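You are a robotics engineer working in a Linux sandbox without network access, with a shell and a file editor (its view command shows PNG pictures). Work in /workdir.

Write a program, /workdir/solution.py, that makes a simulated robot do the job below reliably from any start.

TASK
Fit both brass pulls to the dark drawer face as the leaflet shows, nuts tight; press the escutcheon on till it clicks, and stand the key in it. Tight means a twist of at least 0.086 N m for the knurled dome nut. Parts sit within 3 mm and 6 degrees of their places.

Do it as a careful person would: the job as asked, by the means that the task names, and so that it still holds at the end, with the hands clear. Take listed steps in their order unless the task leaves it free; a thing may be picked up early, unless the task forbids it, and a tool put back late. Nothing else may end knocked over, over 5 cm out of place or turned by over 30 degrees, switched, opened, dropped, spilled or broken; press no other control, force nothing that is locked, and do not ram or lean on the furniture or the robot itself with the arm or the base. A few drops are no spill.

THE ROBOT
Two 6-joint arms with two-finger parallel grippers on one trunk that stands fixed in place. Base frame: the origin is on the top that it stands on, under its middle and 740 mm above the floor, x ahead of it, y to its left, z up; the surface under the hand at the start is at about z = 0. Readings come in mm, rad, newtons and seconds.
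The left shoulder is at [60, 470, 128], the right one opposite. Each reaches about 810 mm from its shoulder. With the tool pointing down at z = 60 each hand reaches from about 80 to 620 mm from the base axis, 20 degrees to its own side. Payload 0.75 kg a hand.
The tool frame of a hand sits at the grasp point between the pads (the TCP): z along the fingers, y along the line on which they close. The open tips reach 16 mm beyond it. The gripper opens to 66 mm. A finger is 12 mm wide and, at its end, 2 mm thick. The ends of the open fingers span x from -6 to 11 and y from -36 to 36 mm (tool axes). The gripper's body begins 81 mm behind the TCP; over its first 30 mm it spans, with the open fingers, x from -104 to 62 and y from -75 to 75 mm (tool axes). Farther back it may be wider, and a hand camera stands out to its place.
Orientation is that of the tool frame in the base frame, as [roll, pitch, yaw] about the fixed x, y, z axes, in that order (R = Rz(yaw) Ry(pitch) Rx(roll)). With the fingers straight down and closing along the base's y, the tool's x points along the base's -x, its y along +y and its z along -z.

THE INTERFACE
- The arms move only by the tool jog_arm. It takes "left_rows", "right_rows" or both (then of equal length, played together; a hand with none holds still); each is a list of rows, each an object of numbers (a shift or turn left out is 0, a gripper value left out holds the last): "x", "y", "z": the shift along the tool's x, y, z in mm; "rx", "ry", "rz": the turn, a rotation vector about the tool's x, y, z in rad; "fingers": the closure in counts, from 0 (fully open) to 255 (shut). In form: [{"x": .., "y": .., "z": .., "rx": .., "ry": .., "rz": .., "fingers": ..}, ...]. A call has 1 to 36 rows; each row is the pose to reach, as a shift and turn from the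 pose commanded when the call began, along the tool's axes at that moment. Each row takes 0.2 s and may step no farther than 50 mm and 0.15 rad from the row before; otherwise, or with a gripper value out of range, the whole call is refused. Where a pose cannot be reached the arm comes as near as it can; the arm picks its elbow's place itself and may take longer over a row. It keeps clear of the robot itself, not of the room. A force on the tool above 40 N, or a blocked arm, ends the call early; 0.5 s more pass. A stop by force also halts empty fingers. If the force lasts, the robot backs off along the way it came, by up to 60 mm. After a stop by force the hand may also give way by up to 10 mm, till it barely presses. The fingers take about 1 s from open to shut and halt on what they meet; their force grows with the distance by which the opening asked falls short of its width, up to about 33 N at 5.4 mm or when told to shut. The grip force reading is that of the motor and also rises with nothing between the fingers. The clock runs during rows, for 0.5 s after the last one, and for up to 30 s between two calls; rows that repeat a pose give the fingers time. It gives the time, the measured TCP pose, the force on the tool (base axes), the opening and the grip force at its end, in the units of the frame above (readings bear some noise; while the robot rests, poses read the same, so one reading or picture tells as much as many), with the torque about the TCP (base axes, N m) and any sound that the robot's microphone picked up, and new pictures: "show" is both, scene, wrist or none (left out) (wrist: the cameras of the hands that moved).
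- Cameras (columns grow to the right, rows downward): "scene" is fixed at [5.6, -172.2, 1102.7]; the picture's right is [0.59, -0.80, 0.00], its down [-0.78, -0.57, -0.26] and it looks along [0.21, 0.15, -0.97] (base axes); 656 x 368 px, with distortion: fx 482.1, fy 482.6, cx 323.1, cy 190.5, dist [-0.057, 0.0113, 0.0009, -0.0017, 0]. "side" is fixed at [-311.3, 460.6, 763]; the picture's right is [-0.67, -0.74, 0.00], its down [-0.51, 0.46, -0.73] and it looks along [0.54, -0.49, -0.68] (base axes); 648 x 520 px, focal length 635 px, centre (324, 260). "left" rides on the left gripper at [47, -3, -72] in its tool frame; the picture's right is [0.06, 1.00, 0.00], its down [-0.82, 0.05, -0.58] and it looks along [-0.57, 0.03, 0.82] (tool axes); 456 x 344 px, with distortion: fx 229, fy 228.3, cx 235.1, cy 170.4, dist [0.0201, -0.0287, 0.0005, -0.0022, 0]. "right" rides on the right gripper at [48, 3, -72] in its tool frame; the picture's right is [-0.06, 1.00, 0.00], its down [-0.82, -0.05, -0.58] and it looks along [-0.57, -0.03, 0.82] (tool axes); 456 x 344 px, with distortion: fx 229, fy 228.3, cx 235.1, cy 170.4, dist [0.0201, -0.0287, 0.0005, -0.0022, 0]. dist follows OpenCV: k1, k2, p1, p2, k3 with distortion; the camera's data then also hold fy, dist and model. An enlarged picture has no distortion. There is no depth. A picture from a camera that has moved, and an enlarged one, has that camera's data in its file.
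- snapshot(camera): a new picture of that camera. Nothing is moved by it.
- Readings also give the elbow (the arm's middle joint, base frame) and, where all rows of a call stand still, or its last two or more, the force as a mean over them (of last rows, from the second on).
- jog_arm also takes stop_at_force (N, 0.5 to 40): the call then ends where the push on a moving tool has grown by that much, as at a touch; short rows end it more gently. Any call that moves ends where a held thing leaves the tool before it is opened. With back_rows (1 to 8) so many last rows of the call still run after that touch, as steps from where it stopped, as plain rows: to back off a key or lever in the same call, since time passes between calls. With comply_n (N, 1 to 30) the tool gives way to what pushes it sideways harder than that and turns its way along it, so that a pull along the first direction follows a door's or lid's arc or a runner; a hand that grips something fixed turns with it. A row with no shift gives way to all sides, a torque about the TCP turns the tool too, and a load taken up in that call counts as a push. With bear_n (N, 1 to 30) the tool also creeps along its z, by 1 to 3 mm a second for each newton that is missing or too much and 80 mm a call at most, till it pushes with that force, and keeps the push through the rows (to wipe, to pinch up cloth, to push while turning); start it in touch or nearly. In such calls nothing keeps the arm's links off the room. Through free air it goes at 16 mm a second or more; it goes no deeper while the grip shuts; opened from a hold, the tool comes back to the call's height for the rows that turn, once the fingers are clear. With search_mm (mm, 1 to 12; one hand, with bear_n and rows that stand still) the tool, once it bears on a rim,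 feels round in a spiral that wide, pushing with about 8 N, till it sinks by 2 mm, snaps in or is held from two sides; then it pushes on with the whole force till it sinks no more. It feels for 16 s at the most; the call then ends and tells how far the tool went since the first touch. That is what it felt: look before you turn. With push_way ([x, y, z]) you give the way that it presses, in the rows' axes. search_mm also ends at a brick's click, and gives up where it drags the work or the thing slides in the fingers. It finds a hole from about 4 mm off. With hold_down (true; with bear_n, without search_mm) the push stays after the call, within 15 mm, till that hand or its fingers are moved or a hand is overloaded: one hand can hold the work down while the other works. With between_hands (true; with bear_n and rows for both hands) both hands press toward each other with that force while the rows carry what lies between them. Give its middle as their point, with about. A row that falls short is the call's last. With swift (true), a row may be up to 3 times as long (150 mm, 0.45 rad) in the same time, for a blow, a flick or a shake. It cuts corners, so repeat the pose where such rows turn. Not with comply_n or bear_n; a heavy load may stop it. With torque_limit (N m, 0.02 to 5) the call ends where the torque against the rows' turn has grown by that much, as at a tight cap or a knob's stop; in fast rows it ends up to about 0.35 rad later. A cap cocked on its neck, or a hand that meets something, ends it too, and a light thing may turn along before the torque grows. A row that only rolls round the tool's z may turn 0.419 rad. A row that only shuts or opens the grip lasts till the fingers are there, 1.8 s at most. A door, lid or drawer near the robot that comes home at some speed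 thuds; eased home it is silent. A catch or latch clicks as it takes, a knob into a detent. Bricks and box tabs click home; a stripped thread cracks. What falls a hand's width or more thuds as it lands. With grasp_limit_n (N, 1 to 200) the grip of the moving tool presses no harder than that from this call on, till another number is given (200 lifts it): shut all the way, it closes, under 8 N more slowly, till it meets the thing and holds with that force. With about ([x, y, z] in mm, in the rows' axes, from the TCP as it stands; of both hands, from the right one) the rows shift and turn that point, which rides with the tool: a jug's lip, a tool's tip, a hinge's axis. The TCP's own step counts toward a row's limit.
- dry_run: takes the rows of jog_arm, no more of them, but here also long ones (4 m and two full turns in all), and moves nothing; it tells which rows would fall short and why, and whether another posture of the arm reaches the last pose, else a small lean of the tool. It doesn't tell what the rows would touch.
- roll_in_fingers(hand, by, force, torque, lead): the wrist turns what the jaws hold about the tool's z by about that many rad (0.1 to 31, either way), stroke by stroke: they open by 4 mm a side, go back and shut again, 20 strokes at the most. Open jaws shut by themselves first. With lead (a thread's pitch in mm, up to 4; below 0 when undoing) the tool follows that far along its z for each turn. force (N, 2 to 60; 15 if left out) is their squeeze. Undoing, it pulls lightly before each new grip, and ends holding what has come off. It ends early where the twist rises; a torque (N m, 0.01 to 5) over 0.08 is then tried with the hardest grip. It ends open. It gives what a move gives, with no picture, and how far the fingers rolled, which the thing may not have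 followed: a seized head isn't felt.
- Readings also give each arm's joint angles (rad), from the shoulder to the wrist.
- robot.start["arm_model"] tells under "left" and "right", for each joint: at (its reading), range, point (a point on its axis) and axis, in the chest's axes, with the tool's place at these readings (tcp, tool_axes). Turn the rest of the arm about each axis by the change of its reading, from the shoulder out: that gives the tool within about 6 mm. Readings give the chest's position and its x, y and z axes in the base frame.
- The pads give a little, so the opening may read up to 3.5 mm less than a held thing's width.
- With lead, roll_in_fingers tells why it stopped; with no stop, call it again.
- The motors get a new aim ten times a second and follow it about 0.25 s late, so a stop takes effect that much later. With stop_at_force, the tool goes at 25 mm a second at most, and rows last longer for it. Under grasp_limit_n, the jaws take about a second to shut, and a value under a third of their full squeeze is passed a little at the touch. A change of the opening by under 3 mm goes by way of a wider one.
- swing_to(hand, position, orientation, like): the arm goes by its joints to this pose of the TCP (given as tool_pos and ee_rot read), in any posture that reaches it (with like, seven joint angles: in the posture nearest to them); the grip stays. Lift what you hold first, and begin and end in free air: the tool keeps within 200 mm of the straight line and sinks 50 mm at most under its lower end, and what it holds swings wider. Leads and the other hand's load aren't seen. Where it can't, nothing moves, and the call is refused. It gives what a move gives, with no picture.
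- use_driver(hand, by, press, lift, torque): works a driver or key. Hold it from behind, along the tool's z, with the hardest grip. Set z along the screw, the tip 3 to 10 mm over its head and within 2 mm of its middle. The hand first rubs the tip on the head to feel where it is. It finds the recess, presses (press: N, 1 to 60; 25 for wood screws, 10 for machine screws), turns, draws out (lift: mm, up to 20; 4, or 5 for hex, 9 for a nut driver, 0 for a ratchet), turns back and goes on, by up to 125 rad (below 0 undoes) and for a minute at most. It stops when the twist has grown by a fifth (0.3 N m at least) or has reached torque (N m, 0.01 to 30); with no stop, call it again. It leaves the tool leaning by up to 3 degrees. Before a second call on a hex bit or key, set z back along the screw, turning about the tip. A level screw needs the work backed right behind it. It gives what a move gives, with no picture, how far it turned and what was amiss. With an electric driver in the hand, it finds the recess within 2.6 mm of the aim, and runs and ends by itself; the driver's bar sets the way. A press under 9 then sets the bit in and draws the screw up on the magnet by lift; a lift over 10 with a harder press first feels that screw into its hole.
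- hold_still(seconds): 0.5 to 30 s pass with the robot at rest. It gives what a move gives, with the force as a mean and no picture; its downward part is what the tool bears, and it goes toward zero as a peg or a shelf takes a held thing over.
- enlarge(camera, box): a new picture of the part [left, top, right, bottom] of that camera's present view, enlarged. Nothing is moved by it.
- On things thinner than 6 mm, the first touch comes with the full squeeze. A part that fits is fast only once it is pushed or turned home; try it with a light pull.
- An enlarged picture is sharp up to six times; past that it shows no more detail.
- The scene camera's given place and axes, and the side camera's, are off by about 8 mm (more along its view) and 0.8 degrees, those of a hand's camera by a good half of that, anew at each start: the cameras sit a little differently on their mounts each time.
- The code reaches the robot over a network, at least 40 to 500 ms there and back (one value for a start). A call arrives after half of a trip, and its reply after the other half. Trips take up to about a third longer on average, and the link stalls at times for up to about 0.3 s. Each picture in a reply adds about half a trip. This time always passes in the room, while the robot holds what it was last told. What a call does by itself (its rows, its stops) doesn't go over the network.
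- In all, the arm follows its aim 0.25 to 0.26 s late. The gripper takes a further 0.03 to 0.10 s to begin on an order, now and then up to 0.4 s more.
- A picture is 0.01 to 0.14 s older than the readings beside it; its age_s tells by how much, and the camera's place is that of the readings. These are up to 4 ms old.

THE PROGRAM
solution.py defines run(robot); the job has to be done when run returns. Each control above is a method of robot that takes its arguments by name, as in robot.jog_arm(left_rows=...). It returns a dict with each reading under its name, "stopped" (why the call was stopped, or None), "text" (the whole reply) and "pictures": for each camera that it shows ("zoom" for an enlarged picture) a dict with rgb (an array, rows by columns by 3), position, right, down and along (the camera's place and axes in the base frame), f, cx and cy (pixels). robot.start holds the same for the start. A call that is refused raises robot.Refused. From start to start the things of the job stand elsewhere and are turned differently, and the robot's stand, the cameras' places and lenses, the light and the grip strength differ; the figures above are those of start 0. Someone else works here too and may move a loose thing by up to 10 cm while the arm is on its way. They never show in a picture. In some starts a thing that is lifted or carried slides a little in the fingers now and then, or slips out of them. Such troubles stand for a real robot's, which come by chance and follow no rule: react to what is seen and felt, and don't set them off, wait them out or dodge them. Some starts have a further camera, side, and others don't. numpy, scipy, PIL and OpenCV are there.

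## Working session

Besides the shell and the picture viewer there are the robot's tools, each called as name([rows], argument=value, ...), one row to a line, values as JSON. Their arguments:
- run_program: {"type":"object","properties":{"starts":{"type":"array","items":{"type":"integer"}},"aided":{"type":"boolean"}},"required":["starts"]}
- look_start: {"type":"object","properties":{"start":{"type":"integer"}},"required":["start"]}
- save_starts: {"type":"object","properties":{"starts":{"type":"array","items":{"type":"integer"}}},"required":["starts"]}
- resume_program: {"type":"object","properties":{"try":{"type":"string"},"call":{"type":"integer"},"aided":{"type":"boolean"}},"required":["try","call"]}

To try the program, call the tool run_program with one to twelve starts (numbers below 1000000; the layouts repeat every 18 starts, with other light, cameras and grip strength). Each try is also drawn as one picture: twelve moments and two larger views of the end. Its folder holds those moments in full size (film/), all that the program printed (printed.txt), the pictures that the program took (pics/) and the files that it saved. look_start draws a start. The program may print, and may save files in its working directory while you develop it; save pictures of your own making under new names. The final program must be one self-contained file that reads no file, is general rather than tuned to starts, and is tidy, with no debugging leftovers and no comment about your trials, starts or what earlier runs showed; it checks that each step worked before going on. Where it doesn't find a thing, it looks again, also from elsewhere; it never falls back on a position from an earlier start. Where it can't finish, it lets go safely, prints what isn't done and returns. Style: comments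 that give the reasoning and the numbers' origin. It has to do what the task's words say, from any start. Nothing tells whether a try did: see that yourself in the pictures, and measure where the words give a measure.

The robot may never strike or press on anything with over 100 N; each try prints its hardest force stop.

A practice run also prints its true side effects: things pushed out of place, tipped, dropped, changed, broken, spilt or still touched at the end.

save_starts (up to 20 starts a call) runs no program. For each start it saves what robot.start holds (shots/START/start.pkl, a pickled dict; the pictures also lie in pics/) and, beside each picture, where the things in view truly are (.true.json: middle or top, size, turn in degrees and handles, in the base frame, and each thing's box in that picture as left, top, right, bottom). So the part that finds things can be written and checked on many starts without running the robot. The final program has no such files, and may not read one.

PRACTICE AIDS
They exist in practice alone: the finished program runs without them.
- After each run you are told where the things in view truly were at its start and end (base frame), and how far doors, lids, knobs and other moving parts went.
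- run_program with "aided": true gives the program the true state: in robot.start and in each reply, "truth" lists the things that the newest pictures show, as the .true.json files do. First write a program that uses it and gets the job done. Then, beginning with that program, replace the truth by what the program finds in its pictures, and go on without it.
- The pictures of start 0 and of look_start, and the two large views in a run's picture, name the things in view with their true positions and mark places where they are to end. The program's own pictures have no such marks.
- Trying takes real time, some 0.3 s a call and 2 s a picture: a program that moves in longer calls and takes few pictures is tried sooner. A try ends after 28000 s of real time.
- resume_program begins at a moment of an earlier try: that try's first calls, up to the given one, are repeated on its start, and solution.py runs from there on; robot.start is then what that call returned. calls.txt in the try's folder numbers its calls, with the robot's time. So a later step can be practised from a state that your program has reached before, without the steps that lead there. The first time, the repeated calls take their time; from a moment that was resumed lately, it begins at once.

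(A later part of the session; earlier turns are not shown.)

```bash
cd /workdir; for s in 0 7 10; do echo == $s; sed 's/left_tool_pos.*chest axes[^|]*//; s/| right_elbow.*| rolled/ rolled/' runs/009_start$s/log.txt | cut -c1-420; done
```

```text
== 0
[9 15] located backplate [263.72 269.73  20.92] y-90.8 t0.9 0.97
[16 27] pick err [-0.77  0.83 -0.92]
[17 28]  shut gap 48.9 force 33.0 err [-0.79  0.62 -1.11]
[20 31]  inhand backplate moved [-0.16 -0.75  0.76] [ 1.45 -0.04 -0.02] at [ 2.56 -1.95 12.79] agree 0.95 gap 48.9
[22 34]  inhand backplate moved [-0.11  0.03  0.14] [-0.16  0.2   0.01] at [ 2.67 -1.93 12.65] agree 0.93 gap 48.9
[33 47] probe [0. 0.] settle 0.56 in 8 [ 0.35 -0.74  2.  ] -> [-0.64  0.41 -8.95] -> [ -0.55   0.47 -16.53] F [-1.2, 3.8, 6.1]
[37 51]  inhand backplate moved [-0.04 -0.01 -0.01] [-0.01  0.07 -0.02] at [ 2.71 -1.94 12.66] agree 0.91 gap 48.9
[43 59] probe [-0.5   0.86] settle 0.15 in 3 [-0.2   0.58  2.4 ] -> [-0.83  0.65 -5.57] -> [ -0.76   0.4  -15.42] F [-1.6, 5.9, 0.7]
[47 62]  inhand backplate moved [0.01 0.02 0.01] [0.06 0.23 0.01] at [ 2.7  -1.92 12.65] agree 0.92 gap 48.9
[56 73] probe [-0.74 -1.31] settle 0.12 in 6 [-0.71 -1.56  2.27] -> [-0.76 -0.75 -6.41] -> [ -0.57   0.13 -16.39] F [1.5, -2.0, 0.9]
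[60 77]  inhand backplate moved [ 0. -0.  0.] [-0.05  0.01  0.01] at [ 2.7  -1.92 12.65] agree 0.91 gap 48.9
[67 86] probe [2.   0.03] settle 0.18 in 4 [ 1.99 -0.31  1.91] -> [ 2.5  -0.8  -0.18] -> [ 2.76 -1.27 -0.25] F [-1.8, 2.8, 11.5]
[71 88]  inhand backplate moved [0.01 0.04 0.01] [0.07 0.1  0.03] at [ 2.68 -1.89 12.64] agree 0.92 gap 48.9
[81 100] place 1.85 [-0.59 -0.89 17.97]
[82 102]   down [ 0.49 -0.56  3.82]
[83 103]   seated [ 0.59 -0.63  3.82] [-5.0, 8.7, 5.5]
[92 113] located bail [164.81 180.76   3.8 ] y115.2 t4.5 0.56
[100 127] pick err [-0.38  0.17 -0.37]
[101 128]  shut gap 6.9 force 32.8 err [-0.06  0.3  -0.39]
[104 131]  inhand bail moved [ 0.89 -0.07 -0.12] [0.91 2.08 0.15] at [  3.68 -37.79  15.25] agree 0.94 gap 6.9
[104 131] bail True
[106 137]  inhand bail moved [0.21 0.41 0.19] [ 0.29  0.6  -0.13] at [  3.89 -38.21  15.09] agree 0.61 gap 6.9
[113 146] place 0.19 [0.54 0.81 1.43]
[114 147]   seated [ 0.66  0.21 -0.26] [-1.0, 1.8, 5.1]
[124 165] located collar [ 233.74 -111.29    1.97] y0.0 t0.0 0.63
[131 174] pick err [0.03 0.67 0.  ]
[132 176]  shut gap 16.2 force 32.9 err [ 0.37  1.17 -0.11]
[135 179]  inhand collar moved [ 0.04  0.57 -1.26] [-0.06  1.36  0.  ] at [ 1.96 -0.06 22.76] agree 0.86 gap 16.2
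[137 183]  inhand collar moved [-0.06 -0.03  0.15] [-0.13  0.13 -0.  ] at [ 2.02 -0.08 22.61] agree -0.30 gap 16.2
[143 191] place 0.28 [ 0.64 -0.09 17.36]
[144 193]   down [0.53 2.88 4.83]
[145 194]   seated [0.38 3.26 0.55] [-3.3, -4.5, 0.7]
[154 204] located nut [ 183.03 -108.47    2.04] y-0.0 t0.0 0.58
[164 217] pick err [-0.36  1.06  0.17]
[165 218]  shut gap 13.7 force 32.9 err [-0.24 -1.68 -0.74]
[168 221]  inhand nut moved [ 0.62  0.74 -0.02] [-0.22 -0.45  0.  ] at [-0.98 -0.32 16.88] agree 0.95 gap 13.7
[170 226]  inhand nut moved [ 0.04 -0.13  0.14] [-0.63  0.15  0.  ] at [-1.02 -0.45 16.73] agree -0.20 gap 13.7
[173 230] nut on [ 0.    0.02 -1.21]
[174 247] 3, 0.06, -0.01] | left_finger_gap: 17.9 | left_gripper_force: 0.0 | left_joint angles: [0.269, -0.096, 0.0, 1.639, -0.042, 1.599, 0.009] | left_elbow: [89.2, 458.5, 433.0] | right_tool_pos: [319.7, -34.8, 72.0] | right_ee_rot: [-3.126, -0.039, -2.108] | right_contact_force: [1.4, 1.6, 1.0] | right_mean force: [0.81, 1.45, 0.99] | right_torque: [-0.03, -0.02, 0.02] | right_finger_gap: 0.2 | right_gripper_for
[174 247] [ 0.93 -1.48 -0.23] [ 1.04  0.62  1.18 -0.02  1.39  0.01]
[176 249] , 0.02] | left_finger_gap: 17.9 | left_gripper_force: 0.1 | left_joint angles: [0.269, -0.096, 0.0, 1.639, -0.042, 1.599, 0.009] | left_elbow: [89.2, 458.5, 433.0] | right_tool_pos: [319.6, -34.9, 71.7] | right_ee_rot: [-3.126, -0.04, -2.108] | right_contact_force: [0.6, 1.3, 1.3] | right_mean force: [0.78, 0.89, 0.68] | right_torque: [0.02, -0.04, 0.01] | right_finger_gap: 0.2 | right_gripper_force: 5.6 | 
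[176 249] [ 0.73 -1.61 -0.58] [ 1.04  0.62  1.18 -0.02  1.39  0.01]
[178 251] 0.03] | left_finger_gap: 17.9 | left_gripper_force: 0.0 | left_joint angles: [0.269, -0.096, 0.0, 1.639, -0.042, 1.599, 0.009] | left_elbow: [89.2, 458.5, 433.0] | right_tool_pos: [319.5, -35.1, 71.5] | right_ee_rot: [-3.126, -0.04, -2.108] | right_contact_force: [0.2, -0.5, 0.9] | right_mean force: [0.26, 0.77, 0.78] | right_torque: [0.01, -0.07, -0.01] | right_finger_gap: 0.2 | right_gripper_force: 6.1 | 
[178 251] [ 0.55 -1.83 -0.81] [ 1.04  0.61  1.18 -0.02  1.39  0.01]
[180 254] 0.03] | left_finger_gap: 17.9 | left_gripper_force: 0.1 | left_joint angles: [0.269, -0.096, 0.0, 1.639, -0.042, 1.599, 0.009] | left_elbow: [89.2, 458.5, 433.0] | right_tool_pos: [319.2, -35.1, 71.2] | right_ee_rot: [-3.126, -0.04, -2.108] | right_contact_force: [0.3, 0.5, 0.4] | right_mean force: [0.34, 0.46, 0.58] | right_torque: [0.01, -0.02, -0.02] | right_finger_gap: 0.2 | right_gripper_force: 5.7 | r
[180 254] [ 0.22 -1.82 -1.11] [ 1.04  0.61  1.18 -0.02  1.39  0.01]
== 7
[9 17] located collar [ 211.52 -171.25    2.18] y0.0 t0.0 0.55
[19 32] pick err [0.71 1.7  1.36]
[20 33]  shut gap 16.7 force 20.8 err [0.56 1.71 1.37]
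[23 36]  inhand collar moved [ 0.31  1.51 -1.49] [ 0.09  1.14 -0.  ] at [ 2.41 -0.24 24.35] agree 0.74 gap 16.7
[25 41]  inhand collar moved [ 0.23  0.08 -0.21] [ 0.23 -0.75 -0.  ] at [ 2.18 -0.16 24.57] agree 0.66 gap 16.7
[32 52] probe [0. 0.] settle 0.20 in 4 [0.17 0.35 1.14] -> [-0.19  0.07 -5.08] -> [ -0.59   0.02 -14.46] F [-0.2, -0.9, 1.3]
[36 56]  inhand collar moved [ 0.14 -0.07 -0.27] [ 0.15 -0.25 -0.  ] at [ 2.04 -0.23 24.84] agree 0.65 gap 16.7
[46 71] probe [-0.3   0.52] settle 0.25 in 7 [0.37 1.15 3.84] -> [-0.41  0.75 -2.16] -> [ -0.49   0.47 -10.65] F [-0.4, -0.5, 2.1]
[50 75]  inhand collar moved [ 0.13  0.12 -0.18] [ 0.15 -0.08 -0.  ] at [ 1.9  -0.11 25.02] agree 0.65 gap 16.7
[58 87] probe [-0.49 -0.87] settle 0.26 in 5 [-0.32 -0.49  3.5 ] -> [-1.39 -1.51 -2.5 ] -> [ -0.24  -3.9  -10.34] F [-1.8, -3.7, 5.5]
[62 91]  inhand collar moved [ 0.08 -0.35  2.77] [-0.31 -2.44 -0.  ] at [ 1.82 -0.48 22.25] agree 0.99 gap 15.8
[69 102] probe [1.5  0.03] settle 0.15 in 4 [1.99 0.43 3.98] -> [ 1.31 -0.26 -3.31] -> [ 1.74  0.18 -3.47] F [-3.2, -5.2, 16.7]
[73 106]  inhand collar moved [-0.26  0.02  0.74] [ 0.08 -0.64  0.  ] at [ 2.11 -0.46 21.52] agree 0.99 gap 15.8
[84 121] probe [-1.04  1.71] settle 0.45 in 8 [-1.01  2.42  2.43] -> [-2.48  3.13 -5.55] -> [-2.51  3.44 -6.29] F [-4.4, -5.1, 17.1]
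[88 125]  inhand collar moved [0.03 0.1  1.36] [ 0.02 -1.1   0.  ] at [ 2.15 -0.37 20.16] agree 0.99 gap 15.8
[98 139] place 0.18 [-0.22  0.73 19.21]
[99 141]   down [1.56 3.73 7.12]
[100 142]   seated [1.66 3.73 7.12] [-1.7, -2.1, 7.5]
[109 154] located nut [ 192.82 -278.52    2.26] y0.0 t0.0 0.55
[125 175] pick err [-0.55 -0.34  0.45]
[126 177]  shut gap 13.4 force 20.2 err [ 0.32 -0.95 -0.05]
[129 180]  inhand nut moved [-0.27 -0.54  0.08] [-0.32 -0.45 -0.  ] at [-0.28 -0.22 17.07] agree 0.92 gap 13.4
[131 185]  inhand nut moved [-0.46 -0.28  0.43] [-1.53  0.97  0.  ] at [ 0.19 -0.49 16.64] agree 0.52 gap 13.4
[140 198] probe [0. 0.] settle 0.15 in 6 [0.35 0.28 1.78] -> [ 0.38 -0.08 -2.28] -> [ 0.21 -0.22 -7.89] F [-4.9, -6.6, 11.5]
[144 202]  inhand nut moved [ 2.92 -0.81  0.53] [-0.13  0.21 -0.  ] at [-2.74 -1.3  16.11] agree 0.16 gap 12.7
[155 217] probe [-0.3   0.52] settle 0.35 in 8 [-0.2   0.36  1.36] -> [-0.45 -0.   -5.41] -> [-0.14  0.2  -8.5 ] F [-4.2, -4.0, 11.8]
[159 221]  inhand nut moved [1.9  0.29 1.32] [-0.89  0.56  0.  ] at [-4.65 -0.97 14.84] agree 0.60 gap 12.7
[165 231] probe [-0.49 -0.87] settle 0.24 in 3 [ 0.05 -0.61  2.51] -> [-0.91 -1.35 -5.95] -> [ -1.03  -2.25 -14.32] F [-2.8, -4.1, 5.0]
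[169 235]  inhand nut moved [-1.86 -0.44 -1.07] [-0.85 -0.78  0.  ] at [-2.76 -1.45 15.84] agree 0.58 gap 13.1
[177 247] probe [1.5  0.03] settle 0.30 in 5 [1.74 0.61 2.19] -> [ 1.33 -0.7  -4.86] -> [  0.72  -0.66 -10.21] F [-4.5, -4.8, 9.3]
[181 251]  inhand nut moved [ 0.49 -0.07 -0.65] [-1.19 -0.55 -0.  ] at [-3.25 -1.56 16.49] agree 0.53 gap 13.1
[188 262] probe [-1.04  1.71] settle 0.21 in 4 [-0.58  1.9   2.45] -> [-1.65  0.47 -5.79] -> [ -2.68  -2.42 -15.01] F [-4.0, -4.6, 4.8]
[192 266]  inhand nut moved [-0.19  0.08 -0.22] [-1.18 -0.44  0.  ] at [-3.07 -1.5  16.71] agree 0.66 gap 12.4
[195 272] nut on [-1.19 -1.51 -7.3 ]
[196 319] 02, 0.0, 0.0] | left_finger_gap: 66.0 | left_gripper_force: 0.0 | left_joint angles: [0.25, -0.11, 0.0, 1.663, -0.017, 1.618, 0.005] | left_elbow: [86.9, 464.2, 432.2] | right_tool_pos: [319.4, -168.7, 52.2] | right_ee_rot: [3.124, -0.101, -2.836] | right_contact_force: [0.0, -2.1, 4.3] | right_mean force: [0.32, -1.74, 3.96] | right_torque: [-0.01, 0.07, -0.02] | right_finger_gap: 16.2 | right_gripper_forc
[196 319] [  2.83  -6.81 -22.09] [0.83 0.31 1.75 0.07 1.15 0.49]
[198 322] 01] | left_finger_gap: 66.0 | left_gripper_force: 0.0 | left_joint angles: [0.25, -0.11, 0.0, 1.663, -0.017, 1.618, 0.005] | left_elbow: [86.9, 464.2, 432.2] | right_tool_pos: [319.4, -168.7, 52.2] | right_ee_rot: [3.126, -0.105, -2.838] | right_contact_force: [-1.8, -4.9, 1.3] | right_mean force: [-2.48, -5.26, 0.74] | right_torque: [0.01, -0.05, 0.07] | right_finger_gap: 16.1 | right_gripper_force: 12.5 |
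[198 322] [  2.74  -6.84 -22.02] [0.83 0.32 1.75 0.07 1.16 0.49]
[200 324] 0.01] | left_finger_gap: 66.0 | left_gripper_force: 0.0 | left_joint angles: [0.25, -0.11, 0.0, 1.663, -0.017, 1.618, 0.005] | left_elbow: [86.9, 464.2, 432.2] | right_tool_pos: [319.4, -168.6, 52.2] | right_ee_rot: [3.126, -0.105, -2.836] | right_contact_force: [0.3, -1.3, 3.4] | right_mean force: [0.08, -2.12, 4.07] | right_torque: [-0.07, 0.11, 0.03] | right_finger_gap: 16.1 | right_gripper_force: 12.8 |
[200 324] [  2.79  -6.72 -22.06] [0.83 0.32 1.75 0.07 1.16 0.49]
[202 327] 2] | left_finger_gap: 66.0 | left_gripper_force: 0.1 | left_joint angles: [0.25, -0.11, 0.0, 1.663, -0.017, 1.618, 0.005] | left_elbow: [86.9, 464.2, 432.2] | right_tool_pos: [319.4, -168.6, 52.2] | right_ee_rot: [3.126, -0.104, -2.84] | right_contact_force: [-0.7, -3.7, 2.0] | right_mean force: [-1.33, -3.58, 2.35] | right_torque: [-0.01, -0.1, -0.06] | right_finger_gap: 16.1 | right_gripper_force: 13.1 | 
[202 327] [  2.83  -6.73 -22.08] [0.83 0.32 1.75 0.07 1.16 0.49]
== 10
[9 14] located escutcheon [ 295.76 -275.75   12.5 ] y-124.4 t1.4 0.95
[17 28] pick err [0.76 1.36 0.67]
[18 29]  shut gap 36.6 force 27.4 err [ 0.07 -0.02 -0.44]
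[21 33]  inhand escutcheon moved [-2.17  0.49 -0.07] [ 0.61  0.52 -0.3 ] at [ 2.6   1.36 16.01] agree 0.95 gap 36.6
[23 36]  inhand escutcheon moved [-0.14  0.05 -0.25] [ 0.04 -0.08  0.08] at [ 2.45  1.32 16.27] agree 0.93 gap 36.6
[31 47] probe [0. 0.] settle 0.24 in 5 [0.16 0.2  3.04] -> [-0.77 -0.65 -2.13] -> [-0.77 -0.55 -2.13] F [-2.3, -3.2, 7.5]
[35 50]  inhand escutcheon moved [-0.01  0.08  0.44] [-0.37  0.18 -0.05] at [ 2.44  1.23 15.83] agree 0.93 gap 36.6
[46 64] probe [-0.5   0.86] settle 0.05 in 8 [-0.24  1.29  3.34] -> [-0.97  0.64 -2.43] -> [-0.01  1.25 -5.84] F [-3.1, -6.3, 3.9]
[50 67]  inhand escutcheon moved [ 0.06 -0.07  0.08] [-0.7   0.33 -0.02] at [ 2.5   1.3  15.75] agree 0.93 gap 36.6
[61 81] probe [-0.74 -1.31] settle 0.56 in 8 [-0.62 -0.46  2.01] -> [-1.43 -1.67 -1.46] -> [-1.34 -1.5  -1.47] F [-5.4, -9.4, 5.1]
[65 84]  inhand escutcheon moved [-0.08 -0.    0.03] [0.39 0.33 0.11] at [ 2.41  1.3  15.71] agree 0.92 gap 36.6
[75 96] place 0.69 [0.44 0.62 2.43]
[76 97]   down [0.31 0.79 2.14]
[77 99]   seated [0.08 0.73 0.04] [-6.0, -10.4, 2.9]
[91 117] press 2 [-0.03  1.5   2.76] [-1.2, 0.2, 2.9] 
[92 118] press 0 [0.23 1.16 0.13] [0.6, 4.8, 2.8] 
[93 119] press -3 [0.31 1.41 0.06] [3.7, 7.0, 9.2] 
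[94 121] press -6 [0.32 1.34 0.07] [-3.9, -4.9, 6.5] 
[95 122] press -10 [0.33 1.6  0.1 ] [-3.6, -4.7, 11.1] 
[96 124] press -15 [ 0.58  2.14 -0.  ] [-0.6, 0.2, 17.7] 
[97 126] press -20 [ 0.57  2.29 -0.02] [-5.9, -10.3, 20.0] 
[98 129] press -30 [ 0.62  2.66 -0.01] [-8.6, -13.6, 28.0] 
```

```bash
cd /workdir && ls && wc -l src/* dev/*.py
```

```text
dev
mont.py
pics
runs
shots
solution.py
src
start0
truth.py
v
   115 src/10_math.py
   140 src/20_view.py
   109 src/30_shapes.py
   113 src/40_parts.py
   253 src/50_arm.py
   141 src/60_calibration.py
    47 src/65_finding.py
    24 dev/a3.py
    19 dev/a4.py
    37 dev/base0.py
     6 dev/build.py
     4 dev/cal0.py
     8 dev/cal8.py
    74 dev/core0.py
    30 dev/e1.py
    22 dev/e2.py
    23 dev/e3.py
    42 dev/e4.py
    27 dev/g1.py
     6 dev/g2.py
    24 dev/g3.py
    24 dev/g4.py
    31 dev/g5.py
     5 dev/g6.py
    47 dev/g7.py
    30 dev/geo.py
    33 dev/harness.py
    31 dev/joint.py
    57 dev/kin.py
    15 dev/kin0.py
    37 dev/lib.py
    17 dev/plot.py
   103 dev/sfm.py
    19 dev/t1.py
    18 dev/t2.py
     6 dev/t3.py
    29 dev/t4.py
    34 dev/t5.py
    13 dev/t6.py
    13 dev/t7.py
    11 dev/t8.py
    28 dev/x1.py
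    48 dev/x2.py
    49 dev/xlib.py
  1962 total
```

```bash
cd /workdir && cat src/10_math.py src/20_view.py src/30_shapes.py
```

```text
import copy
from functools import cached_property

import cv2
import numpy as np
from scipy.spatial.transform import Rotation

X_AXIS, Y_AXIS, UP = np.eye(3)
DOWN = np.diag([-1.0, 1.0, -1.0])       # fingers down, camera on the robot's side


class Trouble(Exception):
    """A step did not work out; the text says how."""


# ---------------------------------------------------------------- geometry

def unit(v):
    v = np.asarray(v, float)
    return v / np.maximum(np.linalg.norm(v, axis=-1, keepdims=True), 1e-12)


def length(v):
    return float(np.linalg.norm(v))


def turn(vector):
    """The rotation matrix of a rotation vector."""
    return cv2.Rodrigues(np.array(vector, float))[0]


def turn_of(matrix):
    """The rotation vector of a rotation matrix."""
    return Rotation.from_matrix(matrix).as_rotvec()


def wrap(angle):
    return (angle + np.pi) % (2 * np.pi) - np.pi


def angle_between(a, b):
    return float(np.arctan2(length(np.cross(a, b)), np.dot(a, b)))


def angle_about(axis, a, b):
    """The turn about axis that takes a's direction to b's."""
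    return float(np.arctan2(np.dot(axis, np.cross(a, b)),
                            np.dot(a, b) - np.dot(a, axis) * np.dot(b, axis)))


def aligning(a, b):
    """The smallest rotation that takes direction a to direction b."""
    return turn(unit(np.cross(a, b)) * angle_between(a, b))


def orthonormal(matrix):
    u, _, v = np.linalg.svd(matrix)
    return u @ v


class Pose:
    """A rigid placement: axes R (as columns) and origin p."""

    def __init__(self, R=None, p=(0, 0, 0)):
        self.R = np.eye(3) if R is None else np.array(R, float)
        self.p = np.array(p, float)

    def __matmul__(self, other):
        return Pose(self.R @ other.R, self.R @ other.p + self.p)

    def __call__(self, points):
        return np.asarray(points, float) @ self.R.T + self.p

    def inverse(self):
        return Pose(self.R.T, -self.R.T @ self.p)

    def moved(self, shift=(0, 0, 0), rotation=(0, 0, 0)):
        """Shifted, and turned about its own origin, along the outer axes."""
        return Pose(turn(rotation) @ self.R, self.p + shift)

    def raised(self, height):
        return self.moved(UP * height)

    @property
    def yaw(self):
        return float(np.arctan2(self.R[1, 0], self.R[0, 0]))

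    @property
    def tilt(self):
        return angle_between(self.R[:, 2], UP)


def level(x, y, z, yaw=0.0):
    return Pose(turn(UP * yaw), (x, y, z))


def robust_fit(misfit, start, spread, scales, centre=None):
    """Gauss-Newton fit that gives stray measurements little say (Cauchy weights).

    misfit(x) gives one number per measurement; spread is how far each unknown is
    expected to lie from centre; scales lists, round by round, the misfit that
    still counts as good. Returns the unknowns and the last misfits."""
    x = np.array(start, float)
    spread = np.asarray(spread, float)
    centre = x.copy() if centre is None else centre
    for scale in scales:
        r = misfit(x)
        steps = np.minimum(spread * 0.01, 0.05)
        slope = np.array([(misfit(x + step * e) - r) / step
                          for step, e in zip(steps, np.eye(len(x)))]).T
        # Neighbouring outline points share their errors; ten count as one.
        weight = 0.1 / (scale ** 2 + r ** 2)
        normal = slope.T @ (slope * weight[:, None]) + np.diag(spread ** -2)
        x -= np.linalg.solve(normal, slope.T @ (weight * r) + (x - centre) / spread ** 2)
    return x, misfit(x)


# ---------------------------------------------------------------- pictures

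class View:
    """One picture: its lens, its colours sorted by material, and where it was taken."""

    def __init__(self, picture, camera, joints=None):
        self.camera, self.joints = camera, joints
        self.rgb = picture["rgb"].astype(np.float32)
        self.size = np.array(self.rgb.shape[1::-1])
        # The given centre counts from the picture's corner, pixels from their middles.
        self.lens = np.array([[picture["f"], 0, picture["cx"] - 0.5],
                              [0, picture.get("fy", picture["f"]), picture["cy"] - 0.5],
                              [0, 0, 1]])
        self.dist = np.array(picture.get("dist", np.zeros(5)), float)
        self.hidden = np.zeros(self.rgb.shape[:2], bool)      # behind the fingers
        r, g, b = cv2.split(cv2.GaussianBlur(self.rgb, (0, 0), 0.8))
        top = np.maximum(np.maximum(r, g), b)
        # Yellowness reads about 0.4 on brass, 0.22 on bare wood, 0.18 on the drawer
        # face. Highlights on brass wash out, but nothing else is both so bright and warm.
        self.yellow = (np.minimum(r, g) - b) / (top + 15)
        self.brass = (self.yellow > 0.3) | ((g > 205) & (self.yellow > 0.06))
        # Red over green reads about 0.38 on the drawer face, 0.17 on brass and trays.
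        self.red = ((r - g) / (top + 15) > 0.28) & (g - b > 0.08 * r) & (r > 40)
        self.brown = (r - b > 0.17 * (r + 15)) & ~self.red & ~self.brass
        self.grey = np.abs(r - b) < 0.1 * (top + 30)
        self.light = (r + g + b) / 3

    def pixels(self, points, camera=None):
        """Where points appear; those behind the camera come out far off the picture."""
        camera = camera or self.camera
        local = (np.asarray(points, float) - camera.p) @ camera.R
        depth = np.maximum(local[..., 2], 1e-3)
        x, y = local[..., 0] / depth, local[..., 1] / depth
        k1, k2, p1, p2 = self.dist[:4]
        rr = np.minimum(x * x + y * y, 2.0)       # the lens model ends at the corners
        gain = 1 + k1 * rr + k2 * rr * rr
        u = x * gain + 2 * p1 * x * y + p2 * (rr + 2 * x * x)
        v = y * gain + p1 * (rr + 2 * y * y) + 2 * p2 * x * y
        found = np.stack([u, v], -1) * self.lens[[0, 1], [0, 1]] + self.lens[:2, 2]
        return np.where(local[..., 2:] > 5, np.clip(found, -1e4, 1e4), -1e4)

    def local_rays(self, pixels):
        """Unit rays through pixels, in the camera's axes."""
        if len(pixels) == 0:
            return np.zeros((0, 3))
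        flat = cv2.undistortPoints(np.asarray(pixels, float).reshape(-1, 1, 2),
                                   self.lens, self.dist).reshape(-1, 2)
        return unit(np.c_[flat, np.ones(len(flat))])

    def rays(self, pixels):
        return self.local_rays(pixels) @ self.camera.R.T

    def ground(self, pixels, height):
        """Where the rays through pixels come down to that height."""
        rays = self.rays(pixels)
        reach = (height - self.camera.p[2]) / np.minimum(rays[:, 2], -1e-3)
        return self.camera.p + rays * reach[:, None]

    def sample(self, image, pixels):
        """The image's values at pixels, and whether each is in plain view."""
        pixels = np.asarray(pixels)
        column, row = np.moveaxis(np.clip(np.rint(pixels), 0, self.size - 1).astype(int), -1, 0)
        inside = ((pixels > 1) & (pixels < self.size - 2)).all(-1)
        return image[row, column], inside & ~self.hidden[row, column]

    def sharpen(self, points, normals, reach=3, image=None):
        """Slides points along their normals to where the colour changes fastest.

        Gives the new points, to a fraction of a pixel, and which of them are in
        plain view and on a real edge."""
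        if len(points) == 0:
            return points, np.zeros(0, bool)
        image = self.rgb if image is None else image
        steps = np.arange(-reach - 0.5, reach + 1.01, 0.5)
        lines = (points[:, None] + steps[:, None] * normals[:, None]).astype(np.float32)
        profile = cv2.remap(image, lines, None, cv2.INTER_LINEAR).reshape(len(points), len(steps), -1)
        change = unit(profile[:, -2:].mean(1) - profile[:, :2].mean(1))
        slope = np.einsum("nkc,nc->nk", profile[:, 2:] - profile[:, :-2], change)
        peak = np.clip(slope.argmax(1), 1, slope.shape[1] - 2)
        near = np.abs(np.arange(slope.shape[1]) - peak[:, None]) <= 3
        weight = np.maximum(slope - 0.4 * slope.max(1, keepdims=True), 0) * near
        shift = (weight * steps[1:-1]).sum(1) / np.maximum(weight.sum(1), 1e-6)
        plain = self.sample(self.hidden, lines[:, [0, -1]])[1].all(1)
        return points + shift[:, None] * normals, plain & (slope.max(1) > 3)

    def outline(self, mask, reach=3, image=None):
        """The picture's edges along a mask's rim; colour alone is blurred over two pixels."""
        mask = mask.astype(np.uint8)
        loops = [c[:, 0] for c in cv2.findContours(mask, cv2.RETR_LIST, cv2.CHAIN_APPROX_NONE)[0]
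                 if len(c) >= 12]
        if not loops:
            return np.zeros((0, 2))
        points = thinned(np.concatenate(loops), 3000)
        down, right = np.gradient(cv2.GaussianBlur(mask.astype(np.float32), (0, 0), 1.5))
        normals = -unit(np.c_[right[points[:, 1], points[:, 0]], down[points[:, 1], points[:, 0]]])
        points, good = self.sharpen(points, normals, reach, image)
        return points[good]

    @cached_property
    def brass_edges(self):
        zoom = self.lens[0, 0] / 229
        return self.outline(closed(self.brass, 3 if zoom < 3 else 5), 2 if zoom < 2 else 3)


def opened(mask, size):
    return cv2.morphologyEx(mask.astype(np.uint8), cv2.MORPH_OPEN, np.ones((size, size))) > 0


def closed(mask, size):
    return cv2.morphologyEx(mask.astype(np.uint8), cv2.MORPH_CLOSE, np.ones((size, size))) > 0


def grown(mask, pixels):
    disc = cv2.getStructuringElement(cv2.MORPH_ELLIPSE, (2 * int(pixels) + 1,) * 2)
    return cv2.dilate(mask.astype(np.uint8), disc) > 0


def patches(mask, least):
    """The mask's connected patches of at least so many pixels, as (column, row) lists."""
    count, labels, stats, _ = cv2.connectedComponentsWithStats(mask.astype(np.uint8))
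    return [np.argwhere(labels == n)[:, ::-1] for n in range(1, count)
            if stats[n, cv2.CC_STAT_AREA] >= least]


def thinned(items, most):
    """At most so many of the items, evenly spread."""
    return items[np.linspace(0, len(items) - 1, min(most, len(items))).astype(int)]


def line_distance(points, corners):
    """Distance of plane points from a chain of corners; positive on the chain's left."""
    start, along = corners[:-1], np.diff(corners, axis=0)
    offset = points[:, None] - start
    part = np.clip((offset * along).sum(-1) / np.maximum((along ** 2).sum(-1), 1e-12), 0, 1)
    gap = np.linalg.norm(offset - part[..., None] * along, axis=-1)
    side = along[:, 0] * offset[..., 1] - along[:, 1] * offset[..., 0]
    nearest = np.arange(len(points)), gap.argmin(1)
    return gap[nearest] * np.sign(side[nearest])


# ---------------------------------------------------------------- shapes
# Every shape tells, for rays from one origin (in its own axes), by how many mm they
# miss it; rays that hit it give a negative number. On its outline that is zero.

def mirrored(half):
    half = np.array(half, float)
    return np.r_[half, half[::-1] * (-1, 1)]


def ring(x, y, radius, count=24):
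    angles = np.arange(count) * 2 * np.pi / count
    return np.c_[x + radius * np.cos(angles), y + radius * np.sin(angles)]


def rectangle(x0, x1, y0, y1):
    return np.array([(x0, y0), (x1, y0), (x1, y1), (x0, y1)], float)


class Figure:
    """Signed distance from a plane figure with holes, tabulated on a fine grid."""

    def __init__(self, corners, holes=(), cell=0.1, margin=6):
        self.cell = cell
        self.low = corners.min(0) - margin
        self.last = np.ceil((corners.max(0) + margin - self.low) / cell)
        grid = np.zeros(self.last[::-1].astype(int) + 1, np.uint8)
        for loop, value in [(corners, 1)] + [(hole, 0) for hole in holes]:
            cv2.fillPoly(grid, [np.int32(np.rint((loop - self.low) / cell * 16))], value, shift=4)
        outside, inside = (cv2.distanceTransform(g, cv2.DIST_L2, cv2.DIST_MASK_PRECISE)
                           for g in (1 - grid, grid))
        self.table = cv2.GaussianBlur((outside - inside + grid) * np.float32(cell), (0, 0), 1)

    def __call__(self, x, y):
        u, v = (x - self.low[0]) / self.cell, (y - self.low[1]) / self.cell
        cu, cv = np.clip(u, 0, self.last[0] - 1.001), np.clip(v, 0, self.last[1] - 1.001)
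        i, j = cv.astype(int), cu.astype(int)
        a, b, t = cv - i, cu - j, self.table
        return ((1 - a) * ((1 - b) * t[i, j] + b * t[i, j + 1])
                + a * ((1 - b) * t[i + 1, j] + b * t[i + 1, j + 1])
                + np.hypot(u - cu, v - cv) * self.cell)


def crossing(origin, rays, heights):
    """x and y of rays where they pass the given heights."""
    steep = np.where(np.abs(rays[:, 2]) < 1e-3, 1e-3, rays[:, 2])
    reach = (np.asarray(heights) - origin[2]) / steep[:, None]
    return origin[0] + reach * rays[:, :1], origin[1] + reach * rays[:, 1:2]


class Sheet:
    """A flat part; its underside is at z = 0."""

    def __init__(self, corners, holes, thickness):
        self.figure = Figure(corners, holes)
        self.heights = np.linspace(0, thickness, 3)
        x, y = (g.ravel() for g in np.mgrid[-60:61:3.0, -60:61:3.0])
        flat = np.r_[corners, np.c_[x, y][self.figure(x, y) < 0]]
        self.cloud = np.concatenate([np.c_[flat, np.full(len(flat), z)] for z in (0, thickness)])

    def miss(self, origin, rays):
        return self.figure(*crossing(origin, rays, self.heights)).min(1)


class Lathe:
    """A round part about z, from its profile of (radius, height), taken as solid."""

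    def __init__(self, profile):
        profile = np.array(profile, float)
        self.figure = Figure(mirrored(profile), cell=0.05)
        self.middle = UP * (profile[0, 1] + profile[-1, 1]) / 2
        self.cloud = np.concatenate([np.c_[ring(0, 0, r, 16), np.full(16, z)] for r, z in profile])
        self.reach = np.linalg.norm(self.cloud - self.middle, axis=1).max()

    def miss(self, origin, rays):
        along = rays @ (self.middle - origin)
        for span in (self.reach, self.reach / 8):       # coarse, then fine
            along = along[:, None] + np.linspace(-span, span, 17)
            points = origin + along[..., None] * rays[:, None]
            gap = self.figure(np.hypot(points[..., 0], points[..., 1]), points[..., 2])
            along = along[np.arange(len(rays)), gap.argmin(1)]
        return gap.min(1)


class Wire:
    """A part of round section, from chains of (x, y, z, radius): a row of spheres."""

    def __init__(self, *chains):
        beads = []
        for chain in map(np.array, chains):
            run = np.r_[0, np.cumsum(np.linalg.norm(np.diff(chain[:, :3], axis=0), axis=1))]
            places = np.linspace(0, run[-1], int(run[-1] / 0.7) + 2)
            beads.append(np.array([np.interp(places, run, column) for column in chain.T]).T)
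        beads = np.concatenate(beads)
        self.centres, self.radii = beads[:, :3], beads[:, 3]
        self.cloud = np.concatenate([self.centres[::2] + self.radii[::2, None] * way
                                     for way in np.r_[np.eye(3), -np.eye(3)]])

    def miss(self, origin, rays):
        offset = self.centres - origin
        across = np.maximum((offset ** 2).sum(1) - (rays @ offset.T) ** 2, 0)
        return (np.sqrt(across) - self.radii).min(1)


def miss_of(shape, pose, camera, local_rays):
    """By how much a camera's rays miss the shape at that pose."""
    seen = pose.inverse() @ camera
    return shape.miss(seen.p, local_rays @ seen.R.T)
```

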